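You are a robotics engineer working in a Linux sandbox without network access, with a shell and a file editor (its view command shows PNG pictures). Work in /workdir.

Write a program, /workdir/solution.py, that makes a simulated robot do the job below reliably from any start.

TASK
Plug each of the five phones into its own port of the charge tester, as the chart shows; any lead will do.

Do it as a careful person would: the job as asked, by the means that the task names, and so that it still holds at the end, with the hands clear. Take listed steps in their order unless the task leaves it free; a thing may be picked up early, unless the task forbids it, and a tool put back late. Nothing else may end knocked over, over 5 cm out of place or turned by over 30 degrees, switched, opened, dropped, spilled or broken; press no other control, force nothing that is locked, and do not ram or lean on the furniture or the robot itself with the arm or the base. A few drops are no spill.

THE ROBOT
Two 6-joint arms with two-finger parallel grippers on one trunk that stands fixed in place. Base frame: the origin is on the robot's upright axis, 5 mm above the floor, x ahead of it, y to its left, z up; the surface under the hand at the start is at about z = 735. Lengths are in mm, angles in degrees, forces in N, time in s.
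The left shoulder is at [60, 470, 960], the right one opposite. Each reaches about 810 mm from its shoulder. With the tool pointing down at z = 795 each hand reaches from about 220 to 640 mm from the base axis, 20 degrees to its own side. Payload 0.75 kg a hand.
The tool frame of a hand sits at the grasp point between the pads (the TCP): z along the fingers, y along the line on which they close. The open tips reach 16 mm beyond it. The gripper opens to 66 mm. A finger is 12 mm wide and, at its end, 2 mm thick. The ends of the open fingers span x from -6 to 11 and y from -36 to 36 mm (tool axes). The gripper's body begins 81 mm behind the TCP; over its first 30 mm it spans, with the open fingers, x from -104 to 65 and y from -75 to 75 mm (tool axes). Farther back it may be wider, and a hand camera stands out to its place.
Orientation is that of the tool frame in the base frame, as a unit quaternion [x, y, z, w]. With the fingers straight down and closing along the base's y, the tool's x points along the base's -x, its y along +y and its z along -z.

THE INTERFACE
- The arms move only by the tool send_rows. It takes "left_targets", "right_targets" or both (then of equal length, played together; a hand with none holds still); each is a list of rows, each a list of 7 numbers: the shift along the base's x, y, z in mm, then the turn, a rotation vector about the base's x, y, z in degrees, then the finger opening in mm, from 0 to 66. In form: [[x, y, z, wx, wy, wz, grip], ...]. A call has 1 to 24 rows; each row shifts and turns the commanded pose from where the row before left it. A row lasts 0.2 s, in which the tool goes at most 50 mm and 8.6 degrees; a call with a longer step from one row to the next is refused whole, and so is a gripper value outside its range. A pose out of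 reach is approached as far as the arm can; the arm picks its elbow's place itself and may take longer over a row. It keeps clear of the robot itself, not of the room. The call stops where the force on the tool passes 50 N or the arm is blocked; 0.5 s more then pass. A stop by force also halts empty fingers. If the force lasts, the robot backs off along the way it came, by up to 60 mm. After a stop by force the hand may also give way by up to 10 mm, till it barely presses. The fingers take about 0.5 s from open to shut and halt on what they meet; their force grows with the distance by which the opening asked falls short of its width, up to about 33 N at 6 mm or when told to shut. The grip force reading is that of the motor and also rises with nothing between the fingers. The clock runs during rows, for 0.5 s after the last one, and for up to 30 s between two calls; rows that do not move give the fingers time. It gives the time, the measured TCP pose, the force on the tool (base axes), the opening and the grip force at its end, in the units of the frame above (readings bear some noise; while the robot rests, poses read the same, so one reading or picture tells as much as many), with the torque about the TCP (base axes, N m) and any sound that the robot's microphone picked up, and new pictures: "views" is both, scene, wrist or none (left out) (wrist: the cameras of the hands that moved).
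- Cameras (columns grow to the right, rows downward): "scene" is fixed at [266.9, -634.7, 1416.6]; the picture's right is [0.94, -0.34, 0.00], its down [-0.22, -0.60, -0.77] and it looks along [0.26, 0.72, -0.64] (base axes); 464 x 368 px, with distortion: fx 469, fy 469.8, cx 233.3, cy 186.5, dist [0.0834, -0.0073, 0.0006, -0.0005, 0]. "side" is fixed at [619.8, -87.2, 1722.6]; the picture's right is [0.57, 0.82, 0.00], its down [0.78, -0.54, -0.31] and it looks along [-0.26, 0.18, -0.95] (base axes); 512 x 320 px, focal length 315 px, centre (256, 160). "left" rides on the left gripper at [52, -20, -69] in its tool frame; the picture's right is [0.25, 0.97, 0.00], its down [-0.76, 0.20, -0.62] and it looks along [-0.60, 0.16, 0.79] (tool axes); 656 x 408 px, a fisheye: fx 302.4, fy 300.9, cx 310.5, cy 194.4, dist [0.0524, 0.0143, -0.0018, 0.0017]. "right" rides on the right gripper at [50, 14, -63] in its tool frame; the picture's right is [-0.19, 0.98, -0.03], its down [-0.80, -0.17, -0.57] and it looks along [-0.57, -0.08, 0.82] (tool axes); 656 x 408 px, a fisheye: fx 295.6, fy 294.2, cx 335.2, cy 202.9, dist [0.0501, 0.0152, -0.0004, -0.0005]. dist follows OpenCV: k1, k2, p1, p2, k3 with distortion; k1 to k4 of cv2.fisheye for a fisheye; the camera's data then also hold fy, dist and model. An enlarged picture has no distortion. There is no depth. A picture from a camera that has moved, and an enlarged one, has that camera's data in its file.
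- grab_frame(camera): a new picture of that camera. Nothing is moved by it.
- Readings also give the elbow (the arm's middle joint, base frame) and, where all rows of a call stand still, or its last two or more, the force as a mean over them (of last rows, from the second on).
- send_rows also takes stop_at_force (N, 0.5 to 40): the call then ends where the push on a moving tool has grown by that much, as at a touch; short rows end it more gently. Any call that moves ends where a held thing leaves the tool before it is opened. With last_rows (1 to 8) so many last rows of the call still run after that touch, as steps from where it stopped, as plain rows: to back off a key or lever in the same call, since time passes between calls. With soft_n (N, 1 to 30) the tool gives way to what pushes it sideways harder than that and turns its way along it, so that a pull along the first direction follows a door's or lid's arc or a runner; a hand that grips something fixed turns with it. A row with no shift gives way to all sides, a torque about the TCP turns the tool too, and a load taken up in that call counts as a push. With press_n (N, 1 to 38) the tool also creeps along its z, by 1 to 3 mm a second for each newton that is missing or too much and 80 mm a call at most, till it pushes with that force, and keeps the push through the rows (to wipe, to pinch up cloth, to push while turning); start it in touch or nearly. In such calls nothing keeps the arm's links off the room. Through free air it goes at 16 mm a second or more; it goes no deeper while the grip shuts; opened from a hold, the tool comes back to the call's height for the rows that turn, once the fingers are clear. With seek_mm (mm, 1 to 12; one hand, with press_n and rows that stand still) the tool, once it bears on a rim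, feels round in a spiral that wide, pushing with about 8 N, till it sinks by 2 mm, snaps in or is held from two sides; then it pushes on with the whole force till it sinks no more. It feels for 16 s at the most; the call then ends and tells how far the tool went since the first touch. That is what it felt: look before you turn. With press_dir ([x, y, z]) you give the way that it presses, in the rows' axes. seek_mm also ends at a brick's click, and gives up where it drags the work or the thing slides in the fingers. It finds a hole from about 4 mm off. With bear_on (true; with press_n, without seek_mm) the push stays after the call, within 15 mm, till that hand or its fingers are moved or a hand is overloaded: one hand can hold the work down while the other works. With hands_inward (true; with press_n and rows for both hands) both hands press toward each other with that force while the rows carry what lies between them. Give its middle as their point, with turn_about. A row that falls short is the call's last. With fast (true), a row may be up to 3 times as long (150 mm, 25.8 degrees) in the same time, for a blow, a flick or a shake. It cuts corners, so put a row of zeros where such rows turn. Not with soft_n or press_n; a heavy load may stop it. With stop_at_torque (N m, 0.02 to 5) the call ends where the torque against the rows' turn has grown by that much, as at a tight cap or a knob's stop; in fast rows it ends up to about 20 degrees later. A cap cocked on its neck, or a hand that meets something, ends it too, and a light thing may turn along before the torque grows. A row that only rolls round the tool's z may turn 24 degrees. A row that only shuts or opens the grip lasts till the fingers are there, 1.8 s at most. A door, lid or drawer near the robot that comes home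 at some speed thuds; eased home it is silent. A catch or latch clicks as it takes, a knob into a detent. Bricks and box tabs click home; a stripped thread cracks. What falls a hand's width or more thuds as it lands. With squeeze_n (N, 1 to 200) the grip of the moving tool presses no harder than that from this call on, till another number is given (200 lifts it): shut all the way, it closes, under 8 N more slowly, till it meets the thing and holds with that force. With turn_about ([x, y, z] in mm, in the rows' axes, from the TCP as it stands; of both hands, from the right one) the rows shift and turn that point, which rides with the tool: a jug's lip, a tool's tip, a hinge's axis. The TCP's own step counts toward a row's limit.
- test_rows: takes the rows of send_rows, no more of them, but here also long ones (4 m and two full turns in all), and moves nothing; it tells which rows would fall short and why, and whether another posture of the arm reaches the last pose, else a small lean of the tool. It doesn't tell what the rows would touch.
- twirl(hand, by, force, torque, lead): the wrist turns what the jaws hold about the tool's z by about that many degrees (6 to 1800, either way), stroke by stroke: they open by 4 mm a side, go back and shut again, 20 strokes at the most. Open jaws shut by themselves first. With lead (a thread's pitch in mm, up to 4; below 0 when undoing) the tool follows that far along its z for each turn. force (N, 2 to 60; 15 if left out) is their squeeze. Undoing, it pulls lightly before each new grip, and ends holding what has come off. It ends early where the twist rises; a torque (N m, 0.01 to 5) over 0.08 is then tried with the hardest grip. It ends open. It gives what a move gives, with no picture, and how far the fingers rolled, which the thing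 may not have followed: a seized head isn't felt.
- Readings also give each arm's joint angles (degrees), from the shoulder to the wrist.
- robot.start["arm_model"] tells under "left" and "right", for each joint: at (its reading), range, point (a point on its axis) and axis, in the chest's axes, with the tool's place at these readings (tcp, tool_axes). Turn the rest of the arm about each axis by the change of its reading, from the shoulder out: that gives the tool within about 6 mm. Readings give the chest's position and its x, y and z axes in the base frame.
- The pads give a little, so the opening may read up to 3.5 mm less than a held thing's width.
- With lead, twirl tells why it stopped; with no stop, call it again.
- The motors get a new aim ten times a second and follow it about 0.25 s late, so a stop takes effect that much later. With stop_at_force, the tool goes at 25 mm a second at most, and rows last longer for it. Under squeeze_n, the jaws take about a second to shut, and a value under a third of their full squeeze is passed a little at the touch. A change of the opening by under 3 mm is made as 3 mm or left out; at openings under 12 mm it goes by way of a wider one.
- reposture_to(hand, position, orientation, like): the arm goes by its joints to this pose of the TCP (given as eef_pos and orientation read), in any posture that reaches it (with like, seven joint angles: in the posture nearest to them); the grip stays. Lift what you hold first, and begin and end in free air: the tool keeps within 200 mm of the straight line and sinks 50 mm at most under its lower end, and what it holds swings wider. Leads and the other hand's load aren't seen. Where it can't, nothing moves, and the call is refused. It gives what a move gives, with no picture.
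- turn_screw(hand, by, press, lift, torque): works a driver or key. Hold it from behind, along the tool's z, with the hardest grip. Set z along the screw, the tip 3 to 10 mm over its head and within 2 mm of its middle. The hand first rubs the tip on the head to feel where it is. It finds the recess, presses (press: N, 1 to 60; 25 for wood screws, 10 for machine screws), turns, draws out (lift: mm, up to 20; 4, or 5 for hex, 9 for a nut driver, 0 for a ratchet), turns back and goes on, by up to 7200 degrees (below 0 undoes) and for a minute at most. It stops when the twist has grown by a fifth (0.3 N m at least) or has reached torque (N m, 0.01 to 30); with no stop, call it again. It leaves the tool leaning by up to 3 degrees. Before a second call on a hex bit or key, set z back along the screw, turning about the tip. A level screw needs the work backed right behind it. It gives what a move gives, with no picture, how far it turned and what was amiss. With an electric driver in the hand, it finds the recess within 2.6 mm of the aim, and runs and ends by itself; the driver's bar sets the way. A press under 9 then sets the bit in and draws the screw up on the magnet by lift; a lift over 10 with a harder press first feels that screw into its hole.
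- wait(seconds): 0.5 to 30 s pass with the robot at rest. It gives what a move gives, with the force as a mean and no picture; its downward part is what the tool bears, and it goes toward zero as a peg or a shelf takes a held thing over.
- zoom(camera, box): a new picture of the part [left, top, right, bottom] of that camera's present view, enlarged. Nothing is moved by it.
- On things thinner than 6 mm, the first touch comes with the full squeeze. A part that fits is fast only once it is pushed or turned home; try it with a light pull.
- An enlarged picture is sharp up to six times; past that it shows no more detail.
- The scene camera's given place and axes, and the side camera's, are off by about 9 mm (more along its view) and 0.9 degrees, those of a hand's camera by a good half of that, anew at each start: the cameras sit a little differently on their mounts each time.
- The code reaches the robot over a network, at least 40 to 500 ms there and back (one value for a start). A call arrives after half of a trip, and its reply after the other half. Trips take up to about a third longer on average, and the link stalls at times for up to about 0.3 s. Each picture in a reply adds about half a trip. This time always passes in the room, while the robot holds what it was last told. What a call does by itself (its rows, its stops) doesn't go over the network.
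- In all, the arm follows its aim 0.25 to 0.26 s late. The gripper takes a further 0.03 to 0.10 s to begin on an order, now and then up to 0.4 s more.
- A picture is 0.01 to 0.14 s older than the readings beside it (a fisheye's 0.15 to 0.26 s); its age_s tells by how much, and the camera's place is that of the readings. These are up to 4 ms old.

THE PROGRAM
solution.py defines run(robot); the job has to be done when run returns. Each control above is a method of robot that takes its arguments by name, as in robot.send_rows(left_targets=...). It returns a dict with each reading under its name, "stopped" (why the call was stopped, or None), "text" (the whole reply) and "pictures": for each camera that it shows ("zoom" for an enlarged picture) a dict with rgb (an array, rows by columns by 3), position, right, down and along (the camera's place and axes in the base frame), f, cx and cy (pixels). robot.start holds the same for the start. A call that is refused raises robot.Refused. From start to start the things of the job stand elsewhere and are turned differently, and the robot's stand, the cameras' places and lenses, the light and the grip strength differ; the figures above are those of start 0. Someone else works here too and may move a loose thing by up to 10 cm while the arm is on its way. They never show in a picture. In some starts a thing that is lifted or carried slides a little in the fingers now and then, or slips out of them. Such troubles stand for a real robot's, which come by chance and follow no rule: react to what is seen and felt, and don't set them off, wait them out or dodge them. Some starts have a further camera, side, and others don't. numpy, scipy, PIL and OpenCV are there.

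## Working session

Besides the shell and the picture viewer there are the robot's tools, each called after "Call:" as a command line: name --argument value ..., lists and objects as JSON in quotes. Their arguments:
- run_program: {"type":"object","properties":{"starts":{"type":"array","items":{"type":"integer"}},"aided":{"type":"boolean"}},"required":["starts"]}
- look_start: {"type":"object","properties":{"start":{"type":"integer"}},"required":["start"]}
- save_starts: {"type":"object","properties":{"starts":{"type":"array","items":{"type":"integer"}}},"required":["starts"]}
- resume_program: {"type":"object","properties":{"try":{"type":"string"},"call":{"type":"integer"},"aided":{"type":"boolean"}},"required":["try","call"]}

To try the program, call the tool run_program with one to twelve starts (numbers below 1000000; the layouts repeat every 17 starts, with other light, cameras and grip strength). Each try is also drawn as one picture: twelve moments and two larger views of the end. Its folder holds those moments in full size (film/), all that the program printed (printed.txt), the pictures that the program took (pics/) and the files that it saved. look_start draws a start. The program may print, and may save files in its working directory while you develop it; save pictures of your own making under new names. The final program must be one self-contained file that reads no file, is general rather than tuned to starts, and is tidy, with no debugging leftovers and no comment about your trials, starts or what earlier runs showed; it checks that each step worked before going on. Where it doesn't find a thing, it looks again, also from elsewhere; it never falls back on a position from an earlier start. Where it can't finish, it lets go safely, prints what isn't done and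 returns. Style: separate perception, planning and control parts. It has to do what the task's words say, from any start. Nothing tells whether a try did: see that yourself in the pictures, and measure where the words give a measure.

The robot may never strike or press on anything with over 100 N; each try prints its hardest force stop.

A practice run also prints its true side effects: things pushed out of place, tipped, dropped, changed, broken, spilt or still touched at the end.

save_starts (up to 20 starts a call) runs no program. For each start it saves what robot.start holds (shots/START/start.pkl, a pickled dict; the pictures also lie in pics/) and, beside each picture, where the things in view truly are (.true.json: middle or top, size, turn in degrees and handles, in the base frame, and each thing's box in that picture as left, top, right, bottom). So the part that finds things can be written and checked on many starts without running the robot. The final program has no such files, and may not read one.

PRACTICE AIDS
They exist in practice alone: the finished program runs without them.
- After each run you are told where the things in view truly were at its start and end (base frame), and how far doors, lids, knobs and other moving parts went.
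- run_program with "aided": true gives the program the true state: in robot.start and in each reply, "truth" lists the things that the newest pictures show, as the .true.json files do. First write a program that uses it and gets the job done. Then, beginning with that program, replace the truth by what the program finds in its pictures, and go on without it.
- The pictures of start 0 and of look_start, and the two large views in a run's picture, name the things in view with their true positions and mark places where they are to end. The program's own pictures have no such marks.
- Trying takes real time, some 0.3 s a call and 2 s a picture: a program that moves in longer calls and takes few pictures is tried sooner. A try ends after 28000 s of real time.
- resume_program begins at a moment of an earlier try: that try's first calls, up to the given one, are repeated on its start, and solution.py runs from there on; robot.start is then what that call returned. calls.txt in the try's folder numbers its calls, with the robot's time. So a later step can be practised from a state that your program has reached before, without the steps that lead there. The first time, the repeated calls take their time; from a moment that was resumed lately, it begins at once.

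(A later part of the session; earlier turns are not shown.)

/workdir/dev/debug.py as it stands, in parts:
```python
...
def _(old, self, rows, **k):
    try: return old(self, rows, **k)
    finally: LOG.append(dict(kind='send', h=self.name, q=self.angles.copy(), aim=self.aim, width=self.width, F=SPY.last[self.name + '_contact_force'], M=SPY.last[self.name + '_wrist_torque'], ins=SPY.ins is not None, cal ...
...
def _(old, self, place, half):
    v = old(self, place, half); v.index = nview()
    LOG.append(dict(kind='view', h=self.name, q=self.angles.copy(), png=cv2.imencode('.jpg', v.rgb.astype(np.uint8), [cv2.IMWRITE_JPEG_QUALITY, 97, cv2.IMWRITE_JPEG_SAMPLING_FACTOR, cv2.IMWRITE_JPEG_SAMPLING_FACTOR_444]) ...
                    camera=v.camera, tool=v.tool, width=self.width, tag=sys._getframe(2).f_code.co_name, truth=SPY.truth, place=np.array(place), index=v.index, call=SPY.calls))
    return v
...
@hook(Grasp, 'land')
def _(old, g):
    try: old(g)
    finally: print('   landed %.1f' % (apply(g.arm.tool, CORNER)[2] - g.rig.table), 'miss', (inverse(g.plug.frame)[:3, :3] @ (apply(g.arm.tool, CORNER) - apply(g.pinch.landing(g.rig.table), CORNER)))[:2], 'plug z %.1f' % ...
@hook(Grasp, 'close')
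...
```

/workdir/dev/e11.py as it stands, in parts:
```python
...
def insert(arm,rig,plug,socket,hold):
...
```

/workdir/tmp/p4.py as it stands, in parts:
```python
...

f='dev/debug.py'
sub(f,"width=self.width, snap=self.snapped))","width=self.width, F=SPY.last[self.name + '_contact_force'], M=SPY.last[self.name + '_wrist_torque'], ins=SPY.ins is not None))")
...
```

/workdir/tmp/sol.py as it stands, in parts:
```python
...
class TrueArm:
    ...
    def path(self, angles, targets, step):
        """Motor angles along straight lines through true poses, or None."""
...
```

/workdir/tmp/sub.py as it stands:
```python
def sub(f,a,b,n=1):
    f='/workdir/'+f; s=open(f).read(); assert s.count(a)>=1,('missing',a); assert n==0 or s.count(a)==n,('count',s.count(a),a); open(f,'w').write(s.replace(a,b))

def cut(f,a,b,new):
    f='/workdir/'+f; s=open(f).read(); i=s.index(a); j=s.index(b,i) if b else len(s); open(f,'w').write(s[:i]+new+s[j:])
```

```bash
cd /workdir && cat src/h_handle.py src/i_job.py src/z_run.py
```

```text
# ======================================================================================================================
# Control: handling a plug
# ======================================================================================================================

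PAD_GIVE = 1.15


class Grasp:
    """Takes a plug off the table and keeps track of its pose in the fingers."""

    def __init__(self, arm, rig, pinch):
        self.arm, self.rig, self.pinch, self.plug = arm, rig, pinch, pinch.plug
        self.hold = None

    def sight(self, views, spread):
        if self.pinch.part == "body":
            views.append(self.arm.look(self.plug.place, 80))
            frame = find_lying_plug(views, self.arm.width, self.plug, spread)
            if frame is None:
                raise NotThere(f"the {self.plug} does not lie as it seemed to")
            self.plug.frame = frame

    def land(self):
        """Set the open fingers down on the table to either side of the plug."""
        arm, table, views = self.arm, self.rig.table, []
        arm.opening = self.pinch.opening
        arm.move(raised(self.pinch.landing(table), 80), raised(self.pinch.landing(table), 50))
        self.sight(views, [3, 3, 0.5, 2, 2, 4, 0.005])
        glide = Glide(arm, (0, 0, -1))
        glide.back_off(self.pinch.landing(table), 30)
        glide.advance(self.pinch.landing(table), -17)
        glide.correct(0.8)
        self.sight(views, [1, 1, 1, 3, 3, 1, 0.005])
        landing = self.pinch.landing(table)
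        glide.advance(landing, -11, rows=3)
        glide.correct(0.5)
        glide.advance(landing, 1.2)
        if apply(arm.tool, CORNER)[2] > max(table + 2.5, self.plug.place[2] + 0.5):
            raise Trouble(f"a finger did not get down beside the {self.plug}")

    def close(self, tolerance=0.5):
        """Shut the fingers. Their opening tells whether they have the plug, and nothing else with it."""
        self.arm.grip(0)
        excess = self.arm.width + PAD_GIVE - self.pinch.width
        unmeasured = self.plug.kind is SLIM and len(self.rig.slim_scales) == 1
        if not -2 < excess < tolerance + 0.4 * unmeasured:
            other_kind = abs(excess) > 3 and self.pinch.part == "body"
            raise (NotThere if other_kind else Trouble)(f"the fingers closed to {self.arm.width} mm on the {self.plug}")
        if self.plug.kind is SLIM and self.pinch.part == "body":
            self.rig.slim_scales += [(self.arm.width + PAD_GIVE) / (2 * SLIM.plug.half[1])] * 2
            self.plug.scale = self.rig.scale(SLIM)
        seen = inverse(self.arm.tool) @ self.plug.frame
        pitch = -np.degrees(np.arcsin(self.plug.frame[2, 0]))
        self.hold = inverse(self.pinch.tool(np.eye(4))) @ pose(turn=(0, pitch, 0))
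        self.hold[[0, 2], 3] = seen[[0, 2], 3]

    def lift(self):
        """Draw the plug out from under whatever hangs over it, and raise it."""
        behind = apply(inverse(self.rig.frame), self.plug.place)[0]
        drawn = pose(-self.rig.frame[:3, 0] * max(behind + 60, 10)) @ self.arm.tool
        self.arm.move(raised(self.arm.tool, 5), raised(drawn, 12), raised(drawn, 58), step=12)

    def take(self):
        self.land()
        self.close()
        if self.pinch.part == "body":
            self.lift()

    def check(self, view):
        """See how the plug lies in the fingers now."""
        hold = find_held_plug(view, self.arm.width, self.plug, self.hold)
        if hold is None or self.arm.width < self.pinch.width - 3.5:
            raise Trouble(f"the {self.plug} has slipped in the fingers")
        self.hold = hold

    def lay_down(self, step):
        if self.pinch.part == "body":
            self.arm.move(raised(step.goal, 58), step=18)
            self.arm.move(raised(step.goal, 1.5), step=8)
        else:
            self.arm.move(raised(self.arm.tool, 8), raised(step.goal, 8), raised(step.goal, 4), step=6)
        self.plug.frame = step.rest

    def let_go(self):
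        arm = self.arm
        if arm.opening == 0:
            arm.grip(max(arm.width, self.pinch.width) + 7)
        self.hold = None
        back = -arm.tool[:3, 2]
        arm.send([(*back * 8, 0, 0, 0)] * 3 + [(*back * 6 + (0, 0, 12), 0, 0, 0)] * 3 + [np.zeros(6)] * 2)


class Insertion:
    """Finds a socket's mouth with the nose of a held plug, and presses the plug home."""
    OFFSETS = grid(np.arange(-3, 3.1, 0.2), np.arange(-3, 3.1, 0.2))
    CATCH, FORCE_LIMIT = 0.95, 57

    def __init__(self, grasp, socket):
        self.grasp, self.arm, self.socket = grasp, grasp.arm, socket
        self.mouth, self.touched = socket.frame.copy(), False
        self.length = socket.kind.plug.nose[0] * grasp.plug.scale
        self.glide = Glide(self.arm, socket.frame[:3, 0], self.tip[:3, 3])
        self.odds = (1 + (self.OFFSETS ** 2 / (0.8, 1.2)).sum(1)) ** -3.0

    @property
    def tip(self):
        return self.grasp.hold @ pose((self.socket.kind.plug.reach * self.grasp.plug.scale, 0, 0))

    @property
    def offset(self):
        """Where the nose's tip is, seen from the mouth."""
        return (inverse(self.mouth) @ self.arm.tool @ self.tip)[:3, 3]

    def tool_at(self, *offset):
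        return self.mouth @ pose(offset) @ self.socket.entry(self.arm.side) @ inverse(self.tip)

    def lookout(self):
        """The tool's pose from which the camera sees most of the socket between the fingers."""
        rim = apply(self.mouth, self.socket.kind.rim.lines[0] * 1.5)
        return min((self.tool_at(-15, aside, -self.grasp.pinch.lean / 10) for aside in range(-9, 10)),
                   key=lambda tool: Fingers(self.arm.width).hide(self.arm.mount[:3, 3], apply(inverse(tool), rim)).sum())

    def sight(self):
        """Measure the plug and the mouth in one picture. A phone may have slid along its rack."""
        view = self.arm.look(apply(self.arm.tool @ self.grasp.hold, (5, 0, 1)), 60)
        self.grasp.check(view)
        fit = find_socket(view, replace(self.socket, frame=self.mouth), self.grasp.plug.scale, self.arm.width, 1.5, 0.45)
        if fit and self.socket.kind is SLIM and (self.touched or abs(fit.place[2] - self.mouth[2, 3]) > 0.9):
            self.mouth[:3, 3] = view.on_level(view.project(fit.place), self.mouth[2, 3])
        elif fit:
            self.mouth[:3, 3] = fit.place
        return fit is not None

    def catches(self, offset):
        return 1 / (1 + (np.abs(self.OFFSETS - offset).max(1) / self.CATCH) ** 6)

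    def touch(self):
        """Set the nose on the spot where the mouth most likely is."""
        aim = max(self.OFFSETS, key=lambda offset: self.catches(offset) @ self.odds)
        target = self.tool_at(0, *aim)
        self.glide.back_off(target, 16)
        for distance, share in ((-8, 0.8), (-3.5, 0.5)):
            self.glide.advance(target, distance)
            self.glide.correct(share)
        self.glide.advance(target, 1.5)
        self.touched = True
        return target

    @property
    def slack(self):
        """How far a phone will slide before it meets its stop."""
        return max(0, apply(inverse(self.mouth), self.socket.frame[:3, 3])[0])

    def press(self, target, extra=0):
        """Push on, the harder the deeper the nose is, until the plug snaps home. Tells whether it did."""
        snaps, force, (depth, *entry) = self.arm.heard.count("snap"), 3, self.offset
        with contextlib.suppress(Stopped):
            while self.arm.heard.count("snap") == snaps:
                self.glide.advance(target, depth + 2.5, force=force)
                gain, depth = self.offset[0] - depth, self.offset[0]
                force += 5 * (gain < 1.2)
                allowed = np.interp(depth - self.slack, (1, 2.4, 2.8, 4.5, 5), (8, 13, 18, 18, 28))
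                slid_off = depth > self.slack + self.length + 6 or np.abs(self.offset[1:] - entry).max() > 3
                if slid_off or force > extra + min(allowed, self.FORCE_LIMIT - self.arm.force):
                    break
        self.odds *= 1 - 0.85 * self.catches(self.offset[1:])
        self.glide.advance(target, self.offset[0])
        return self.arm.heard.count("snap") > snaps

    def looks_home(self):
        """Whether the nose is deep in the mouth, and not merely pushed back in the fingers."""
        if self.offset[0] > self.slack + self.length - 2:
            self.grasp.check(self.arm.look(apply(self.arm.tool, self.grasp.hold[:3, 3]), 60))
        return self.offset[0] > self.slack + self.length - 2 and np.abs(self.offset[1:]).max() < 2.8

    def carry_out(self):
        self.arm.move(self.tool_at(-38, 0, 22), step=18)
        self.arm.move(raised(self.lookout(), 20), self.lookout(), step=10)
        self.sight()
        for attempt in range(9):
            target = self.touch()
            if self.press(target, 10 * (attempt % 3 == 2)) or self.looks_home():
                return
            self.glide.back_off(target, 4, rows=8)
            self.arm.move(self.tool_at(-12, 0, 0), self.lookout(), step=4)
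            self.sight()
        raise Trouble(f"the {self.grasp.plug} does not go into {self.socket.name}")


def sight_seat(arm, rig, socket):
    place = apply(socket.frame, (-18, 0, 0))
    arm.opening = 66
    face(arm, place, heading_of(socket.frame), 25, 50, 20)
    return find_seated_plug(arm.look(place, 70), socket, rig.scale(socket.kind))


def press_home(arm, lean, rig, socket, seat, extra):
    """Take hold of a plug that stands out of its socket, and push it in."""
    plug = Plug(socket.kind, socket.lead, socket.frame, rig.scale(socket.kind))
    plug.frame = socket.frame @ socket.entry(arm.side) @ pose((seat[0, 3] - plug.half[0], 0, 0))
    grasp = Grasp(arm, rig, body_pinches(plug, [lean])[0])
    tool = grasp.pinch.tool(plug.frame)
    arm.opening = grasp.pinch.width + 10
    arm.move(raised(tool, 45), raised(tool, 25))
    try:
        glide = Glide(arm, (0, 0, -1))
        glide.back_off(tool, 30)
        glide.advance(tool, -12)
        glide.correct(0.8)
        glide.advance(tool, 0)
        grasp.close(tolerance=1.5)
        insertion = Insertion(grasp, socket)
        target = insertion.tool_at(0, 0, 0)
        insertion.glide.back_off(target, -insertion.offset[0])
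        insertion.press(target, extra)
    finally:
        grasp.let_go()


# ======================================================================================================================
# The job
# ======================================================================================================================

class Job:
    MOST_STEPS, MOST_SWEEPS = 45, 12

    def __init__(self, arms):
        self.arms = arms
        self.rig, colours = survey(arms)
        order = match_colours(sight_chart(arms, self.rig), [colours[phone] for phone in self.rig.phones])
        self.pairs = [(port, self.rig.phones[index]) for port, index in zip(self.rig.ports, order)]
        for port, phone in self.pairs:
            phone.name = f"the phone for {port.name}"
        self.bench = Bench(self.rig)
        self.planner = Planner(arms, self.rig, self.bench, self.pairs)
        self.steps = self.sweeps = 0

    @property
    def empty_sockets(self):
        return [socket for pair in self.pairs for socket in pair if not socket.lead]

    def use(self, arm):
        for other in self.arms:
            if other is not arm and not other.parked:
                other.park()
        return arm

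    def look_at(self, place, height=270):
        arm = self.use(self.planner.arms_for(place)[0])
        arm.opening = 66
        place = np.r_[place[:2], self.rig.table]
        self.bench.take_in(look_down(arm, place, height, 120), arm.width, place)

    def sweep(self):
        """Look over the table before the rig, each time from other places."""
        behind, first, height = ((-85, 10, 290), (-170, 60, 290), (-50, 50, 230), (-130, -40, 240))[self.sweeps % 4]
        self.sweeps += 1
        for across in np.arange(self.rig.span[0] + first, self.rig.span[1] + 60, 120):
            self.look_at(apply(self.rig.frame, (behind, across, 0)), height)
        for plug in self.planner.wishes():
            if plug.merit < 0.42:
                self.look_at(plug.place, 220)

    def next_step(self):
        """The best step, planned on new pictures of the places that it touches."""
        for looks in itertools.count():
            step = self.planner.next_step()
            stale = [place for place in step.places[:3 if looks < 6 else 1] if not self.bench.is_fresh(place)] if step else []
            if not stale:
                return step
            self.look_at(stale[0])

    def put_back(self, grasp, socket):
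        """Lay a plug that is still in the fingers on a free spot, unless its nose is in the socket."""
        arm, plug = grasp.arm, grasp.plug
        if grasp.hold is not None and arm.width > 6:
            plug.frame = arm.tool @ grasp.hold
            if np.linalg.norm(plug.place - socket.frame[:3, 3]) > plug.kind.plug.reach * plug.scale - 3:
                arm.send([(*self.rig.frame[:3, 0] * -3, 0, 0, 0)] * 4 + [(-2, 0, 6, 0, 0, 0)] * 4)
                if step := self.planner.setting_down(arm, grasp.pinch, socket):
                    grasp.lay_down(step)

    def check_seat(self, socket):
        """See whether a plug is home in a socket, and press it home if not. Tells whether all was well at once."""
        for attempt in range(4):
            arm, lean = min(self.planner.servers[socket], key=lambda server: server[0].parked)
            seat = sight_seat(self.use(arm), self.rig, socket)
            socket.home = is_home(seat)
            if seat is None:
                socket.lead = None
                del self.bench.hanging[socket]
            if seat is None or socket.home or attempt == 3:
                return socket.home and attempt == 0
            print(f"Pressing the plug in {socket.name} home.")
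            with contextlib.suppress(Trouble):
                press_home(arm, lean, self.rig, socket, seat, 5 * attempt)
            arm.park()

    def carry_out(self, step):
        arm, plug, socket = self.use(step.arm), step.pinch.plug, step.socket
        grasp, offered = Grasp(arm, self.rig, step.pinch), False
        self.steps += 1
        self.planner.note(step)
        self.bench.watched.clear()
        try:
            grasp.take()
            self.planner.bind(plug.colour, socket)
            if step.goal is None:
                offered = True
                Insertion(grasp, socket).carry_out()
            else:
                grasp.lay_down(step)
            grasp.let_go()
        except Trouble as trouble:
            print(f"Trying anew, since {trouble}.")
            if isinstance(trouble, NotThere):
                self.bench.mistaken.append(replace(plug))
            with contextlib.suppress(Trouble):
                self.put_back(grasp, socket)
            with contextlib.suppress(Trouble):
                grasp.let_go()
            arm.park()
        if offered:
            socket.lead, self.bench.hanging[socket] = plug.colour, hanging_course(plug, socket, self.rig.table)
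            self.check_seat(socket)
        if socket.lead:
            self.bench.candidates = [other for other in self.bench.candidates if not other.overlaps(plug)]
        else:
            self.look_at(plug.place)

    def inspect(self):
        """Check every plug that was put in. Tells whether all were home."""
        for arm in self.arms:
            arm.heard = ""
        sockets = sorted((socket for socket in self.rig.sockets if socket.lead), key=lambda socket: socket.frame[1, 3])
        return all([self.check_seat(socket) for socket in sockets])

    def go_on(self):
        """Do what comes next. Tells whether the job is done."""
        if not self.empty_sockets or any("pop" in arm.heard for arm in self.arms):
            self.steps += 3
            return self.inspect() and not self.empty_sockets
        all_found = len(self.planner.wishes()) == len(self.empty_sockets)
        if (all_found or self.sweeps >= 2 + self.steps // 6) and (step := self.next_step()):
            self.carry_out(step)
        else:
            self.sweep()
        return False

    def finish(self):
        while self.steps < self.MOST_STEPS and self.sweeps < self.MOST_SWEEPS:
            try:
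                if self.go_on():
                    return
            except Trouble as trouble:
                print(f"Looking anew, since {trouble}.")
                self.steps += 1
                self.use(None)


def run(robot):
    arms, job = [Arm(robot, name) for name in ("left", "right")], None
    try:
        for arm in arms:
            arm.park()
        job = Job(arms)
        job.finish()
    except Trouble as trouble:
        print(f"Giving up, since {trouble}.")
    for arm in arms:
        with contextlib.suppress(Trouble):
            arm.opening = max(arm.opening, 30)
            arm.park()
    undone = [socket.name for pair in job.pairs for socket in pair if not socket.home] if job else ["any socket"]
    print(f"Not done: no plug is home in {', '.join(undone)}." if undone else "All five phones are plugged in.")
```

```bash
cd /workdir && python3 - <<'E'
import sys; sys.path.insert(0,'tmp')
from sub import sub
sub('dev/debug.py',"""def _(old, g):
    try: old(g)
    finally: print('   width'""","""def _(old, g, **k):
    try: old(g, **k)
    finally: print('   width'""")
E
cat src/e_plan.py src/f_arm.py
```

```text
# ======================================================================================================================
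# Planning
# ======================================================================================================================

LEANS = (28, 22, 34, 16, 40, 45, 10)
BODY_GRIP = -3
COVER_COST, HINDRANCE_COST, OUT_OF_REACH_COST, REPEAT_COST, MOVE_COST = 8, 6, 5, 2.5, 1.8


def exposure(frames, cord, doubt, lean=LEANS[0]):
    """How surely, from 0 to 1, a cord passes where the fingers would close on plugs in given poses."""
    x, y, z = np.moveaxis((cord - frames[..., None, :3, 3]) @ frames[..., :3, :3], -1, 0)
    rear = -8 - z.clip(0) * np.tan(np.radians(lean + 11))
    distances = np.hypot(x - np.clip(x, rear, -2), y) - np.interp(z, (0, 10), (4, 10)) - 0.4 * doubt
    return np.clip(1 - distances.min(-1) / doubt, 0, 1)


def meet(lines, others):
    """Whether each of some lines crosses each of some others, seen from above."""
    return np.array([[KDTree(line[:, :2]).query(other[:, :2])[0].min() < 6 for other in others] for line in lines])


def hanging_course(plug, socket, table):
    """Where a plug's cord will hang once it is plugged in."""
    part = np.linspace(0, 1, 25)[:, None]
    start, bend = apply(socket.frame, [(-31, 0, 0), (-75, 0, 0)])
    course = (1 - part) ** 2 * start + 2 * part * (1 - part) * bend + part ** 2 * plug.pivot
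    course[:, 2] = table + sag(np.linalg.norm((course - start)[:, :2], axis=1))
    return course


@dataclass(eq=False)
class Pinch:
    """A way of taking a lying plug by its body or cord. The spot is a pose on the table, in the plug's frame."""
    plug: Plug
    part: str
    spot: np.ndarray
    width: float
    lean: float

    def tool(self, frame):
        """The tool's pose while it holds the plug in a level pose."""
        return frame @ self.spot @ hand_pose((0, 0, 0), 0, self.lean)

    def gaps(self):
        """The free room for the fingers to the left and to the right."""
        x, y, _ = apply(inverse(self.spot), self.plug.marks).T
        beside = y[(x > -1.5 - 7 * np.tan(np.radians(self.lean + 11))) & (x < 10.5)]
        return np.array([np.sort(np.r_[np.abs(beside[beside * side > 0]) - self.width / 2, [16] * 3])[2]
                         for side in (1, -1)])

    @property
    def leeways(self):
        return np.clip((self.gaps - 2.5) / 2, 1.5, 5)

    @property
    def opening(self):
        return self.width + self.leeways.sum()

    def landing(self, table):
        """The tool's pose when the open fingers stand on the table. It goes along with a plug that lies well tilted."""
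        roll = np.degrees(np.arcsin(self.plug.frame[2, 1])) * (self.part == "body")
        roll -= np.clip(roll, -12, 12)
        height = table + self.plug.half[2] + np.radians(abs(roll)) * self.opening / 2
        frame = level((*self.plug.place[:2], height), heading_of(self.plug.frame)) @ pose(turn=(roll, 0, 0))
        return self.tool(frame) @ pose((0, self.leeways @ (0.5, -0.5), 0))

    @property
    def risk(self):
        return np.interp(self.gaps - 4 * (self.part == "cord"), (-1, 1.5, 4, 8), (7, 4, 1.5, 0)).sum()


def body_pinches(plug, leans=LEANS):
    return [Pinch(plug, "body", pose((along, 0, -plug.half[2])), 2 * plug.half[1], lean)
            for along in (BODY_GRIP, -7, 0) for lean in leans]


def cord_pinches(plug, index):
    place = (*plug.cord[index, :2], plug.place[2] - plug.half[2])
    heading = bearing(plug.cord[index - 2] - plug.cord[index + 1])
    return [Pinch(plug, "cord", inverse(plug.frame) @ level(place, heading + turn), 2 * PlugShape.CORD, lean)
            for turn in (0, 180) for lean in (12, 0, 25, 38)]


def shifts(plug, rig):
    """Ways to lay a plug down before the rig, about as its cord would turn it.

    Gives the poses to which it is carried, those in which it comes to rest and how unsure each way is.
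    """
    spots = apply(rig.frame, grid(np.arange(-190, -40, 14.0), np.arange(*rig.span, 12.0), (0,)))
    spots[:, 2] = rig.table + plug.half[2]
    for other in rig.sockets:
        if other.lead == plug.colour:
            spots = spots[np.linalg.norm(spots - other.frame[:3, 3], axis=1) < 330]
    spots, turns = np.repeat(spots, 3, 0), np.tile((0, -20, 20), len(spots))
    headings = bearing(spots - plug.pivot) + wrap(heading_of(plug.frame) - bearing(plug.place - plug.pivot)) / 2 + turns
    rests = np.array([level(spot, heading) for spot, heading in zip(spots, headings)])
    pushed = np.linalg.norm(plug.place - plug.pivot) - np.linalg.norm(spots - plug.pivot, axis=1)
    way = np.linalg.norm(spots - plug.place, axis=1)
    return rests, rests, way / 150 + np.abs(turns) / 40 + pushed.clip(0) / 30 + (20 - way).clip(0) / 5


def tows(plug, spot):
    """Ways to drag a plug backwards by a spot of its cord, in the same form. It trails behind like a cart."""
    grip = (plug.frame @ spot)[:3, 3]
    length, carried, rests, doubts = np.linalg.norm(plug.place - grip), [], [], []
    for turn, way in itertools.product((0, -30, 30, -55, 55), (30, 45, 60, 80)):
        heading = bearing(plug.place - grip) + turn
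        shift = apply(level((0, 0, 0), heading), (-way, 0, 0))
        lag = 2 * np.degrees(np.arctan(np.tan(np.radians(turn) / 2) * np.exp(-way / length)))
        place = apply(level(grip + shift, heading - lag), (length, 0, plug.half[2]))
        carried.append(pose(shift) @ plug.frame)
        rests.append(level(place, heading_of(plug.frame) + turn - lag))
        doubts.append(way / 100 + length / 200)
    return np.array(carried), np.array(rests), np.array(doubts)


def obstacles(rig):
    """Points on the fronts of the tester and the racks, and on the plugs in them."""
    across = np.arange(*rig.span, 6.0)
    points = [apply(rig.frame, np.c_[behind, across, rig.table - rig.frame[2, 3] + height])
              for behind, height in (rig.front(across, part) for part in (0.1, 0.4, 0.65, 1))]
    return np.vstack(points + [apply(socket.frame, grid((-38, -24, -12), (-7, 0, 7), (-4, 4)))
                               for socket in rig.sockets if socket.lead])


def hand_is_clear(tool, opening, points):
    """Whether neither the fingers nor the gripper's body and camera touch any of some points on their way down."""
    fingers = Solid(np.vstack([grid(xs, (-opening / 2 - thick, opening / 2 + thick), (z,))
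                               for xs, thick, z in (((-2, 8), 2, 16), ((-13, 14), 15, -14), ((-25, 25), 35, -81))]))
    body = Solid(grid((-104, 75), (-75, 75), (-75, -200)))
    points = apply(inverse(tool), points - grid((0,), (0,), range(0, 45, 7))[:, None])
    return min(fingers.distance(points).min(), body.distance(points).min()) > 2


class Crossings:
    """Tells how much the cord of each loose plug, once that is plugged in, would hinder each of the others."""

    def __init__(self, wishes, table):
        self.plugs, self.others = list(wishes), 1 - np.eye(len(wishes))
        self.frames = np.array([plug.frame for plug in wishes])
        self.courses = np.array([hanging_course(plug, socket, table) for plug, socket in wishes.items()])
        self.covers = exposure(self.frames, self.courses[:, None], 18) * self.others
        mouths = np.array([socket.frame @ pose((-25, 0, -20)) for socket in wishes.values()])
        ends = collections.Counter(plug.colour for plug in wishes)
        dragged = np.array([plug.frame @ pose((40 * (ends[plug.colour] > 1), 0, 0)) for plug in wishes])
        near = exposure(mouths, self.courses[:, None], 10) + exposure(dragged, self.courses[:, None], 25)
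        ways = np.linspace(self.frames[:, :3, 3], (mouths @ pose((-30, 0, 0)))[:, :3, 3], 30, axis=1)
        hooks = meet(self.courses, [plug.cord for plug in wishes]) * (0.3 + 2 * meet(self.courses, ways))
        self.hindrances = (HINDRANCE_COST * self.covers + (near + hooks) * self.others).sum(1)
        self.hindrances += np.linalg.norm(ways[:, -1] - ways[:, 0], axis=1) / 200

    def outlook(self, prices, plug, rests, awkwardness):
        """What the next plugging would cost with a plug in each of some other poses, and what harm it does there."""
        index = self.plugs.index(plug)
        covered = exposure(rests[:, None], self.courses, 18) * self.others[index]
        costs = prices + self.hindrances + HINDRANCE_COST * (covered - self.covers[:, index])
        costs += (awkwardness - np.nan_to_num(prices[index], posinf=0)).clip(0)[:, None]
        costs[:, index] = awkwardness + self.hindrances[index]
        cords = np.linspace(rests[:, :3, 3], plug.pivot, 25, axis=1)
        return costs.min(1) + covered.sum(1) + 3 * exposure(self.frames, cords[:, None], 14) @ self.others[index]


@dataclass
class Step:
    """Take a plug and plug it into its socket, or, given a goal for the tool, bring it to rest in a better pose."""
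    cost: float
    arm: object
    pinch: Pinch
    socket: Socket
    goal: np.ndarray = None
    rest: np.ndarray = None

    @property
    def places(self):
        frames = (self.pinch.plug.frame, self.pinch.plug.frame @ self.pinch.spot, self.rest)
        return [frame[:3, 3] for frame in frames if frame is not None]


class Planner:
    def __init__(self, arms, rig, bench, pairs):
        self.arms, self.rig, self.bench, self.pairs = arms, rig, bench, pairs
        self.servers = {socket: self.find_servers(socket) for socket in rig.sockets}
        self.tried, self.moves, self.bound = collections.defaultdict(list), collections.Counter(), {}

    def find_servers(self, socket):
        """Each (arm, lean) with which a plug gets into a socket."""
        for socket.skew in range(6):
            servers = [(arm, lean) for arm in self.arms for lean in LEANS if arm.model.reaches(
                *(socket.frame @ socket.entry(arm.side) @ hand_pose((x, 0, -4), 0, lean) for x in (-45, -12)))]
            if servers:
                break
        return servers

    def arms_for(self, place):
        return sorted(self.arms, key=lambda arm: -arm.side * place[1])

    def bind(self, colour, socket):
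        self.bound[colour] = next(pair for pair in self.pairs if socket in pair)

    def wishes(self):
        """The socket for each loose plug. Leads that are not yet bound go to the phones in the order in which they lie."""
        plugs, leads = self.bench.loose_plugs(), dict(self.bound)
        colours = sorted({plug.colour for plug in plugs} - set(leads))
        pairs = [pair for pair in self.pairs if pair not in leads.values()]

        def way(colour, phone):
            ends = [plug for plug in plugs if plug.colour == colour]
            middle = np.mean([plug.cord[-8:] for plug in ends], (0, 1))
            return np.sum((middle - phone.frame[:3, 3]) ** 2) - 1e6 * sum(plug.merit for plug in ends)

        costs = np.reshape([way(colour, phone) for colour in colours for _, phone in pairs], (len(colours), len(pairs)))
        leads.update({colours[i]: pairs[j] for i, j in zip(*linear_sum_assignment(costs))})
        return {plug: socket for plug in plugs for socket in leads.get(plug.colour, ()) if socket.kind is plug.kind}

    def note(self, step):
        """Remember a step, so that it is tried in another way if it comes to nothing."""
        name = str(step.pinch.plug)
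        self.tried[name].append((step.places[1], step.arm, step.pinch.lean, step.goal is None))
        self.moves[name] += step.goal is not None

    def cover(self, frames, lean=LEANS[0]):
        return COVER_COST * sum(exposure(frames, cord, 10, lean) for cord in self.bench.hanging.values())

    def price(self, pinch):
        spot = raised(pinch.plug.frame @ pinch.spot, 4)
        crossing = sum(exposure(spot, other.cord, 6) for other in self.bench.loose_plugs() if other is not pinch.plug)
        repeats = sum(np.linalg.norm(place - spot[:3, 3]) < 14 for place, *_ in self.tried[str(pinch.plug)])
        return pinch.risk + self.cover(spot, pinch.lean) + 2 * crossing + REPEAT_COST * repeats

    def takers(self, pinches, servers=None):
        """Each (price, arm, pinch) that can be carried out, the safest first."""
        points, before = obstacles(self.rig), [how for _, *how in self.tried[str(pinches[0].plug)]]
        offers = [(price + before.count([arm, pinch.lean, servers is not None]), arm, pinch)
                  for price, pinch in zip(map(self.price, pinches), pinches) for arm in self.arms_for(pinch.plug.place)
                  if servers is None or (arm, pinch.lean) in servers]
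        for price, arm, pinch in sorted(offers, key=lambda offer: round(2 * offer[0])):
            landing = pinch.landing(self.rig.table)
            if hand_is_clear(landing, pinch.opening, points) and arm.model.reaches(raised(landing, 80), landing):
                yield price, arm, pinch

    def plugging(self, plug, socket):
        return next((Step(*taker, socket) for taker in self.takers(body_pinches(plug), self.servers[socket])), None)

    def remoteness(self, frames, socket):
        """How far poses of a plug are from the easy reach of the arms that serve its socket."""
        excess = np.min([arm.model.span(frames @ hand_pose((BODY_GRIP, 0, -4), 0, lean)) - arm.model.stretch
                         for arm, lean in self.servers[socket]], 0)
        return np.interp(excess, (-65, -45, -15, 400), (0, 0.7, OUT_OF_REACH_COST, OUT_OF_REACH_COST + 16))

    def awkwardness(self, plug, socket, rests):
        """How hard it would be to plug a plug in from each of some poses."""
        marks = self.bench.marks[(plug.off_cord(self.bench.marks) > 6)
                                 & (np.abs(apply(inverse(plug.frame), self.bench.marks) / (26, 14, 99)).max(1) > 1)]
        axes = rests[:, None, :3, 3] + rests[:, None, :3, 0] * np.array([[-12], [0], [8]])
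        room = KDTree(marks).query(axes)[0].min(1)
        askew = np.abs(wrap(bearing(rests[:, :, 0]) - heading_of(self.rig.frame))) - 50
        cramped = TrueArm.NEAREST_TO_TRUNK[0] + 90 - rests[:, 0, 3]
        return (np.interp(room, (9, 16, 28), (5, 1.5, 0)) + askew.clip(0) / 30 + cramped.clip(0) / 15
                + self.cover(rests) + self.remoteness(rests, socket))

    def can_plug_from(self, rest, socket):
        return any(arm.model.reaches(raised(tool, 80), tool) and hand_is_clear(tool, 26, obstacles(self.rig))
                   for arm, lean in self.servers[socket] for tool in [rest @ hand_pose((BODY_GRIP, 0, -4), 0, lean)])

    def best_way(self, takers, socket, carried, rests, costs, limit=np.inf):
        """The cheapest of some ways to move a plug that can be carried out, or None if none is below a limit."""
        best, points = None, obstacles(self.rig)
        for index in np.argsort(costs):
            for price, arm, pinch in takers:
                cost = costs[index] + price
                goal = pinch.tool(carried[index]) if cost < limit else None
                if goal is not None and arm.model.reaches(raised(goal, 60), goal) and hand_is_clear(goal, 26, points):
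                    if not self.can_plug_from(rests[index], socket):
                        cost += 3 + max(OUT_OF_REACH_COST - self.remoteness(rests[index], socket), 0)
                    if cost < limit:
                        best, limit = Step(cost, arm, pinch, socket, goal, rests[index]), cost
                    break
        return best

    def movings(self, plug, socket, outlook, limit):
        """Steps that bring a plug to a better pose, by its body or by its cord."""
        spots = sorted((cord_pinches(plug, index) for index in range(3, 16)),
                       key=lambda pinches: self.price(pinches[0]) + np.linalg.norm(pinches[0].spot[:3, 3]) / 100)
        for pinches in [body_pinches(plug, (22, 10, 34, 0, 42))] + spots[:5:2]:
            takers = list(itertools.islice(self.takers(pinches), 7))
            if takers and takers[0][0] < limit:
                by_cord = pinches[0].part == "cord"
                carried, rests, doubts = tows(plug, pinches[0].spot) if by_cord else shifts(plug, self.rig)
                costs = doubts + outlook(plug, rests, self.awkwardness(plug, socket, rests))
                costs += by_cord * self.cover(carried @ pinches[0].spot @ pose((0, 0, 8)), 0) / 2
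                if step := self.best_way(takers, socket, carried, rests, costs, limit):
                    limit = step.cost
                    yield step

    def setting_down(self, arm, pinch, socket):
        """The step that lays a held plug on a free spot, or None."""
        carried, rests, doubts = shifts(pinch.plug, self.rig)
        return self.best_way([(0, arm, pinch)], socket, carried, rests, doubts + self.awkwardness(pinch.plug, socket, rests))

    def next_step(self):
        """Plug in what is safe to take and hinders no other plug. A plug that no arm can plug in from where it lies is
        moved while there is room; others are only moved where that makes the very next plugging much easier."""
        wishes = self.wishes()
        if not wishes:
            return None
        crossings = Crossings(wishes, self.rig.table)
        direct = [self.plugging(plug, socket) for plug, socket in wishes.items()]
        doubts = np.interp([plug.merit for plug in wishes], (0.3, 0.4), (4, 0))
        prices = np.array([step.cost if step else np.inf for step in direct]) + doubts
        steps = [replace(step, cost=cost) for step, cost in zip(direct, prices + crossings.hindrances) if step]
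        for (plug, socket), plugging, doubt in zip(wishes.items(), direct, doubts):
            extra = doubt + MOVE_COST * (self.moves[str(plug)] + 1 if plugging else self.moves[str(plug)] / 3 - 1)
            limit = min([np.inf] + [step.cost for step in steps]) - extra
            if limit > 0.8:
                outlook = functools.partial(crossings.outlook, prices)
                steps += [replace(step, cost=step.cost + extra) for step in self.movings(plug, socket, outlook, limit)]
        return min(steps, key=lambda step: step.cost + 0.3 * (not self.bench.is_fresh(step.places[0])), default=None)


# ======================================================================================================================
# Control: one arm with its gripper and camera
# ======================================================================================================================

def camera_pose(picture):
    frame = pose(picture["position"])
    frame[:3, :3] = Rotation.from_matrix(np.array([picture[key] for key in ("right", "down", "along")]).T).as_matrix()
    return frame


class Arm:
    """Moves a tool to true poses, making up for the sag and the friction of the soft joints."""
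    STIFFNESS = np.radians([66, 265, 227, 78, 37, 10.4])
    FRICTION = np.array([0.135, 0.2, 0.48, 0.3, 0.26, 0.28])
    FRICTION_BY_LOAD = np.array([0, 0.08, 0, 0, 0, 0])
    SAG_BY_LOAD = np.array([0, 0.145, 0.15, 0.8, 0.3, 0])

    def __init__(self, robot, name):
        self.robot, self.name, self.side = robot, name, 1 if name == "left" else -1
        self.chain = Chain(robot.start["arm_model"][name], np.round(robot.start["chest position"]))
        self.model, self.heard = TrueArm(self.chain), ""
        self.take_in(robot.start)
        self.command, self.opening, self.parked = self.reading, 66.0, False
        self.learnt = np.zeros((2, 6))
        self.lens = robot.grab_frame(camera=name)["pictures"][name]
        self.given_mount = self.mount = inverse(self.reading) @ camera_pose(self.lens)

    def take_in(self, reply):
        """Note the readings; the pose refines the joint angles, which are rounded coarsely."""
        self.reading = pose(reply[self.name + "_eef_pos"])
        self.reading[:3, :3] = Rotation.from_quat(reply[self.name + "_orientation"]).as_matrix()
        angles = np.array(reply[self.name + "_joint angles"])[Chain.JOINTS]
        self.angles = self.refined(angles, self.reading)
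        self.width = reply[self.name + "_gripper_width"]
        self.force = np.linalg.norm(reply[self.name + "_contact_force"])
        self.heard += "".join(line for line in reply["text"].splitlines() if line.startswith("heard"))

    def refined(self, angles, *readings):
        trust = len(readings) / np.repeat([0.12, 0.06], 3) ** 2
        error = np.mean([difference(reading, self.chain.forward(angles)) for reading in readings], 0)
        jacobian = self.chain.jacobian(angles)
        weighted = jacobian.T * trust
        return angles + np.linalg.solve(weighted @ jacobian + np.eye(6) / 0.03 ** 2, weighted @ error)

    @property
    def tool(self):
        return self.model.tool(self.angles)

    @property
    def aim(self):
        """The joint angles that the motors are told to hold."""
        aim = self.chain.solve(self.command, self.angles)
        return self.angles if aim is None else aim

    def lead(self, angles, direction):
        """How far each motor's aim has to lie ahead of its joint while that moves in a given direction."""
        load = self.chain.weight(angles)
        friction = self.FRICTION + self.FRICTION_BY_LOAD * np.abs(load) + self.learnt[1]
        return direction * friction - self.SAG_BY_LOAD * load + self.learnt[0]

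    def give_up(self, reason):
        """The robot has dropped its command and holds the arm where it is."""
        self.command = self.chain.forward(self.angles + self.lead(self.angles, 0))
        raise Stopped(f"the {self.name} arm {reason}")

    def order(self, control, **arguments):
        try:
            reply = control(**arguments)
        except self.robot.Refused as refusal:
            raise Trouble(f"the {self.name} arm refused to move: {refusal}") from refusal
        self.take_in(reply)
        if reply["stopped"]:
            self.give_up(f"was {reply['stopped']}")

    def send(self, rows):
        self.parked = False
        for first in range(0, len(rows), 24):
            part = [[*map(float, row), float(self.opening)] for row in rows[first:first + 24]]
            self.order(self.robot.send_rows, **{self.name + "_targets": part})
            for row in part:
                place = self.command[:3, 3] + row[:3]
                self.command = pose(turn=row[3:6]) @ self.command
                self.command[:3, 3] = place

    def drive(self, aims, rest=3):
        """Give the motors one aim after another, then let the arm settle."""
        frames = [self.command] + [self.chain.forward(aim) for aim in aims]
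        rows = []
        for before, after in zip(frames, frames[1:]):
            row = difference(after, before)
            count = int(max(np.linalg.norm(row[:3]) / 45, np.linalg.norm(row[3:]) / 8)) + 1
            rows += [row / count] * count
        self.send(rows + [np.zeros(6)] * rest)

    def move(self, *targets, step=25.0):
        """Go through true poses along straight lines, by so many mm a row."""
        path = self.model.path(self.angles, targets, step)
        if path is None:
            raise Trouble(f"the {self.name} arm cannot reach")
        aims, lead, before = [], self.aim - self.angles, self.angles
        travel = np.zeros(6)
        for angles in path:
            change = angles - before
            travel = np.where(change * travel > 0, travel + change, change)
            lead = np.where(np.abs(travel) > 0.03, self.lead(angles, np.sign(travel)), lead)
            aims.append(angles + lead)
            before = angles
        self.drive(aims)
        if np.linalg.norm(difference(self.tool, targets[-1])) > 15:
            self.give_up("did not get where it was sent")
        miss = np.clip(path[-1] - self.angles, -0.3, 0.3) * (np.abs(travel) > 0.3)
        self.learnt += 0.15 * np.array([miss, miss * np.sign(travel)])

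    def grip(self, opening):
        self.opening = opening
        self.send([np.zeros(6)] * 3)

    def park(self):
        """Rise, go aside and tell the robot the commanded pose afresh, since rows can only shift it."""
        rest = pose((340, self.side * 380, 1040)) @ DOWN
        self.send([(-5, self.side * 5, 25, 0, 0, 0)] * int(np.ceil((900 - self.tool[2, 3]) / 25)))
        if self.model.path(self.angles, [rest], 35):
            self.move(rest, step=35)
        self.order(self.robot.reposture_to, hand=self.name, position=rest[:3, 3].tolist(), orientation=[0, 1, 0, 0],
                   like=self.robot.start[self.name + "_joint angles"])
        self.command, self.parked = rest, True

    def look(self, place, half):
        """An enlarged view of the square round a place that spans 2 * half pixels of the fisheye picture."""
        x, y, z = apply(inverse(self.tool @ self.mount), place)
        angle = np.arctan2(np.hypot(x, y), z)
        bent = angle * np.polyval([*self.lens["dist"][::-1], 1], angle ** 2) * unit(np.array([x, y]))
        middle = bent * (self.lens["f"], self.lens["fy"]) + (self.lens["cx"], self.lens["cy"])
        u, v = (int(n) for n in np.clip(middle, half, np.array(self.lens["rgb"].shape[1::-1]) - half))
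        picture = self.robot.zoom(camera=self.name, box=[u - half, v - half, u + half, v + half])["pictures"]["zoom"]
        self.angles = self.refined(self.angles, camera_pose(picture) @ inverse(self.given_mount))
        return View(picture, self.tool @ self.mount, self.tool)


class Glide:
    """Advances a tool along a line. No joint rests or turns back on the way, so its friction stays taken up, and
    what the tool is off at one halt can be made up for on the way to the next."""
    LEAST_RATE = np.array([0.012, 0.015, 0.025, 0.04, 0.04, 0.04])
    MOST_LAG = 6.6

    def __init__(self, arm, way, spot=CORNER):
        self.arm, self.way, self.spot = arm, np.array(way, float), spot
        self.trim, self.push = np.zeros(6), np.zeros(6)

    def solve(self, target, distance):
        angles = self.arm.model.solve(pose(self.way * distance) @ target, self.arm.angles, room=-1)
        if angles is None:
            raise Trouble(f"the {self.arm.name} arm cannot reach")
        return angles

    def run(self, target, distance, direction, rows, push):
        goal = self.solve(target, distance) + self.extra * min(distance, 0)
        aims = np.linspace(self.goal + self.push, goal + push, rows + 1)[1:]
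        self.push = 0
        self.arm.drive(aims + self.arm.lead(goal, direction * self.signs) + self.trim)
        self.goal, self.push = goal, push

    def back_off(self, target, distance, rows=4):
        """Take up a place so far short of a pose."""
        rates = self.solve(target, 0) - self.solve(target, -1)
        self.signs = np.where(rates < 0, -1, 1)
        self.extra = self.signs * np.maximum(self.LEAST_RATE - np.abs(rates), 0)
        self.goal = self.arm.angles
        self.run(target, -distance, -1, rows, 0)

    def advance(self, target, distance, rows=4, force=0):
        """Go on to so far beyond a pose, and push with a force (N) on what is met there."""
        torque = np.degrees(self.arm.chain.jacobian(self.arm.angles, self.spot)[:3]).T @ self.way * force / 1000
        self.run(target, distance, 1, rows, np.clip(torque / Arm.STIFFNESS, -self.MOST_LAG, self.MOST_LAG))

    def correct(self, share):
        self.trim += share * (self.goal - self.arm.angles)
```

```bash
cd /workdir && for s in 70 72 74 75 76 78 80 81 84; do echo == $s; grep -E "^   seat" runs/019_start$s/printed.txt | cut -c1-110; done
```

```text
== 70
   seat 43 the phone for port 3 [-0.78  0.1   0.28  0.69 -0.96 -0.46] True
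   seat 48 the phone for port 1 [ 1.26  0.4  -0.12  0.76  0.83  0.07] True
   seat 53 the phone for port 4 [-0.26 -0.34 -0.28  0.34  0.79  0.32] True
   seat 62 the phone for port 2 [ 0.86  0.08 -0.12  0.16  0.67  0.16] True
   seat 71 port 4 [ 0.35  0.22 -0.03  0.63  0.56  0.21] True
   seat 76 port 3 [ 0.41 -0.15  0.18  0.09 -0.89 -0.19] True
   seat 81 the phone for port 5 [-0.27 -0.09  0.22  0.55 -1.57 -0.14] True
   seat 88 port 1 [ 0.42 -0.17 -0.23  0.43  1.23 -0.35] True
   seat 93 port 5 [ 1.05 -0.82 -0.25 -0.1   2.   -0.91] True
   seat 101 port 2 [-1.83  0.46 -0.44 -0.21  0.78 -4.91] False
== 72
   seat 60 the phone for port 3 None False
   seat 66 the phone for port 3 [ 0.63  0.31 -0.13  1.06  0.61 -0.03] True
   seat 71 port 1 [ 0.81 -0.08  0.02 -0.38  0.15 -0.06] True
   seat 76 the phone for port 2 [ 1.06 -0.09 -0.32 -0.07  1.03  0.62] True
   seat 85 the phone for port 5 [ 1.36 -0.36  0.11  0.62 -0.55  0.53] True
   seat 90 port 5 [ 0.79  0.12 -0.25  0.01  1.11  0.14] True
   seat 95 port 4 [ 0.12  0.23 -0.1  -1.37  0.1  -2.69] True
   seat 100 the phone for port 4 [ 0.9  -0.07  0.1   0.07 -0.55  0.42] True
   seat 105 port 3 [ 0.14  0.06 -0.16  0.38  0.79  1.  ] True
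   seat 114 the phone for port 1 [ 1.2  -0.08 -0.25 -0.26  0.45  0.07] True
   seat 120 port 2 [ 0.47 -0.11 -0.14 -0.17  0.45 -0.28] True
   seat 121 the phone for port 3 [ 0.54  0.26 -0.24  0.45  0.6  -0.61] True
   seat 122 the phone for port 5 [ 0.45 -0.14 -0.22  0.14  0.32 -1.73] True
   seat 123 port 5 [ 0.56  0.13 -0.18 -0.25  0.61  0.04] True
   seat 124 port 4 [-0.45 -0.1   0.26 -0.02 -1.4  -1.9 ] True
   seat 125 port 3 [ 0.25  0.1  -0.2   0.32  0.85  1.07] True
   seat 126 port 2 [ 0.71 -0.02 -0.09 -0.21  0.5  -0.45] True
   seat 127 port 1 [ 0.23 -0.3   0.09 -0.21 -0.49 -0.12] True
   seat 128 the phone for port 4 [ 0.3   0.11 -0.46 -0.1   1.1   2.3 ] True
   seat 129 the phone for port 1 [ 1.   -0.47 -0.29  0.16  0.92  0.96] True
   seat 130 the phone for port 2 [ 0.94 -0.23 -0.13  0.27 -0.07  1.24] True
== 74
   seat 49 the phone for port 2 [ 0.48 -0.01 -0.   -0.63  0.02  0.2 ] True
   seat 56 the phone for port 1 [ 0.91 -0.6  -0.34 -0.36  1.03  0.66] True
   seat 61 the phone for port 5 [-0.19 -0.05  0.15 -0.48 -1.84 -0.5 ] True
   seat 66 port 5 [ 0.53  0.18 -0.33  0.21  1.43  1.22] True
   seat 71 port 3 [-0.02  0.62 -0.11 -0.12  0.38 -0.39] True
   seat 76 the phone for port 3 [ 1.   -0.3  -0.21 -0.57  0.36  0.37] True
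   seat 88 port 2 [ 0.68  0.47 -0.64 -0.29  2.93 -4.41] True
   seat 93 port 1 [ 0.04  0.22 -0.07  0.15  0.53 -0.91] True
   seat 105 the phone for port 4 None False
   seat 121 the phone for port 4 [ 1.07 -0.18 -0.06 -0.68  0.01  0.68] True
   seat 140 port 4 [ 0.8   0.32 -0.13 -0.36  0.12 -0.4 ] True
   seat 141 the phone for port 3 [ 0.71 -0.35 -0.13 -0.04  0.13  0.42] True
   seat 142 the phone for port 5 [ 0.26  0.18 -0.17 -0.03 -0.17 -1.38] True
   seat 143 port 5 [ 0.38  0.26 -0.23  0.34  1.    0.82] True
   seat 144 port 4 [ 0.44  0.5  -0.12 -0.52  0.16 -0.11] True
   seat 145 port 3 [ 0.44  0.32 -0.1   0.18  0.32  1.55] True
   seat 146 port 2 [ 0.26  0.73 -0.38 -0.03  1.21 -4.07] True
   seat 147 port 1 [ 0.6   1.32 -0.14  0.53  0.72 -1.14] True
   seat 148 the phone for port 4 [-0.03 -0.22 -0.29 -0.72  0.39  0.68] True
   seat 149 the phone for port 1 [ 0.65 -0.27 -0.15 -0.33  0.41  0.3 ] True
   seat 150 the phone for port 2 [ 0.86 -0.21 -0.12 -0.65  1.    1.99] True
== 75
   seat 44 the phone for port 3 [ 0.8   0.14 -0.06  0.48  0.09  0.01] True
   seat 51 the phone for port 5 [-2.52 -0.49 -0.91  1.06 -0.92  4.16] False
== 76
   seat 44 the phone for port 3 [ 0.56 -0.38 -0.19 -0.53  0.66  0.12] True
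   seat 50 the phone for port 5 [ 0.53 -0.34 -0.4  -0.38  1.25  0.57] True
   seat 56 port 5 [ 0.82 -0.11 -0.03 -0.21  0.74 -0.04] True
   seat 61 port 3 [ 0.79  0.29 -0.09 -0.42  0.56 -0.02] True
   seat 66 the phone for port 2 [ 1.31  0.26 -0.4   0.19  1.45  0.1 ] True
   seat 72 the phone for port 1 [ 0.7  -0.13 -0.03  0.56 -0.04  0.03] True
   seat 79 port 1 None False
   seat 97 port 4 [ 0.62  0.1  -0.08 -0.16  1.07  0.16] True
   seat 107 port 1 [ 0.25 -0.23 -0.1   0.04  0.27  0.08] True
   seat 112 port 2 [ 0.63  0.41 -0.2   0.12  0.94 -0.22] True
   seat 126 the phone for port 3 [ 0.52 -0.44 -0.22 -0.56  0.67 -0.06] True
   seat 127 the phone for port 5 [ 0.31 -0.24 -0.17 -0.17  0.45  0.27] True
   seat 128 port 5 [ 0.51 -0.11 -0.04  0.14  0.56 -0.1 ] True
   seat 129 port 4 None False
   seat 130 port 3 [-0.02  0.28  0.25  0.26 -1.08 -1.21] True
   seat 131 port 2 [ 0.77  0.46 -0.13  0.13  0.96 -0.21] True
   seat 132 port 1 [ 0.47 -0.16 -0.08 -0.2   0.45  0.44] True
   seat 133 the phone for port 1 [ 0.87 -0.26 -0.1   0.58  0.22  0.52] True
   seat 134 the phone for port 2 [ 0.55  0.04 -0.23  0.61  0.75  1.07] True
   seat 140 port 4 [ 0.85 -0.02  0.02 -0.98  0.82  0.07] True
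   seat 148 the phone for port 4 [ 2.35 -0.13 -0.12  1.13  0.25  1.31] True
   seat 149 the phone for port 3 [ 0.64 -0.5  -0.17 -0.06  0.55 -0.04] True
   seat 150 the phone for port 5 [ 0.16 -0.14 -0.2  -0.33  0.43  0.26] True
   seat 151 port 5 [ 0.45 -0.07 -0.17  0.03  0.57 -0.11] True
   seat 152 port 4 [ 0.85 -0.02 -0.23 -0.58  0.95 -0.22] True
   seat 153 port 3 [ 0.12  0.52  0.11  0.03 -0.54 -0.48] True
   seat 154 port 2 [ 0.64  0.28 -0.19  0.04  0.91 -0.32] True
   seat 155 port 1 [ 0.64 -0.08 -0.05 -0.11  0.26  0.43] True
   seat 156 the phone for port 4 [ 2.34  0.1  -0.14  1.35  0.28  1.41] True
   seat 157 the phone for port 1 [ 0.6  -0.09 -0.09  0.41  0.3   0.61] True
   seat 158 the phone for port 2 [ 0.74  0.1  -0.2   0.22  0.6   1.19] True
== 78
   seat 46 the phone for port 2 [ 0.81  0.07 -0.07  0.91  0.21 -0.43] True
   seat 51 the phone for port 3 [ 0.86  0.01 -0.07  1.16  1.03  0.13] True
   seat 67 the phone for port 4 None False
   seat 75 the phone for port 4 [-0.3  -0.91  0.22 -1.22 -2.19  1.39] True
   seat 80 port 1 [ 0.61  0.1  -0.26  1.38  1.6   1.57] True
   seat 86 the phone for port 1 [-1.76  0.25 -0.21  0.3   0.62 -1.43] False
== 80
   seat 43 port 5 [ 0.11 -0.03 -0.01  0.56  0.11 -0.16] True
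   seat 51 the phone for port 5 None False
   seat 57 the phone for port 5 [ 1.04  0.35  0.01  0.63 -0.09 -0.58] True
   seat 62 port 4 [ 0.64 -0.3  -0.27 -0.35  1.   -0.52] True
   seat 68 the phone for port 1 [ 0.6  -0.17  0.02  0.05  0.14 -0.06] True
   seat 82 port 1 [-2.6   0.69 -0.42  1.17  1.85 -0.64] False
== 81
   seat 50 the phone for port 3 [-1.23  0.12  0.77  0.2  -3.4  -0.18] False
== 84
   seat 44 the phone for port 3 [ 0.13  0.13 -0.32  0.17  0.82 -0.63] True
   seat 49 the phone for port 4 [-0.21 -0.03 -0.37 -0.52  1.03 -0.31] True
   seat 60 the phone for port 5 [ 0.77 -0.01 -0.07 -0.    0.42 -0.06] True
   seat 65 port 5 [ 0.84 -0.19 -0.23 -0.04  1.66 -0.22] True
   seat 70 port 4 [ 0.74 -0.2   0.36  0.87 -0.89  2.04] True
   seat 75 port 3 [ 0.5   0.08 -0.17  0.35  0.66 -0.01] True
   seat 80 port 2 [ 0.01 -0.   -0.16  1.08  0.9  -2.09] True
   seat 85 the phone for port 2 [ 0.91 -0.14 -0.13  0.41  0.67  0.29] True
   seat 97 the phone for port 1 [ 0.83 -0.12  0.05  0.04  0.39  0.  ] True
   seat 108 port 1 [ 0.49  0.43 -0.29  0.55  1.19 -3.37] True
   seat 109 the phone for port 3 [-0.5   0.1   0.1   0.72 -0.57 -1.5 ] True
   seat 110 the phone for port 5 [ 0.58  0.16  0.07  0.18 -0.17  0.18] True
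   seat 111 port 5 [ 0.58 -0.22 -0.22 -0.13  0.94  0.19] True
   seat 112 port 4 [ 0.33  0.5   0.08  1.2  -0.52 -0.82] True
   seat 113 port 3 [ 0.49 -0.19 -0.12  0.27  0.62  0.23] True
   seat 114 port 2 [ 0.53  0.01 -0.25  0.6   0.76 -2.19] True
   seat 115 port 1 [ 0.03  0.17 -0.22 -0.2   1.33 -3.  ] True
   seat 116 the phone for port 4 [-0.82 -0.12  0.02 -1.6  -0.47  0.75] False
```

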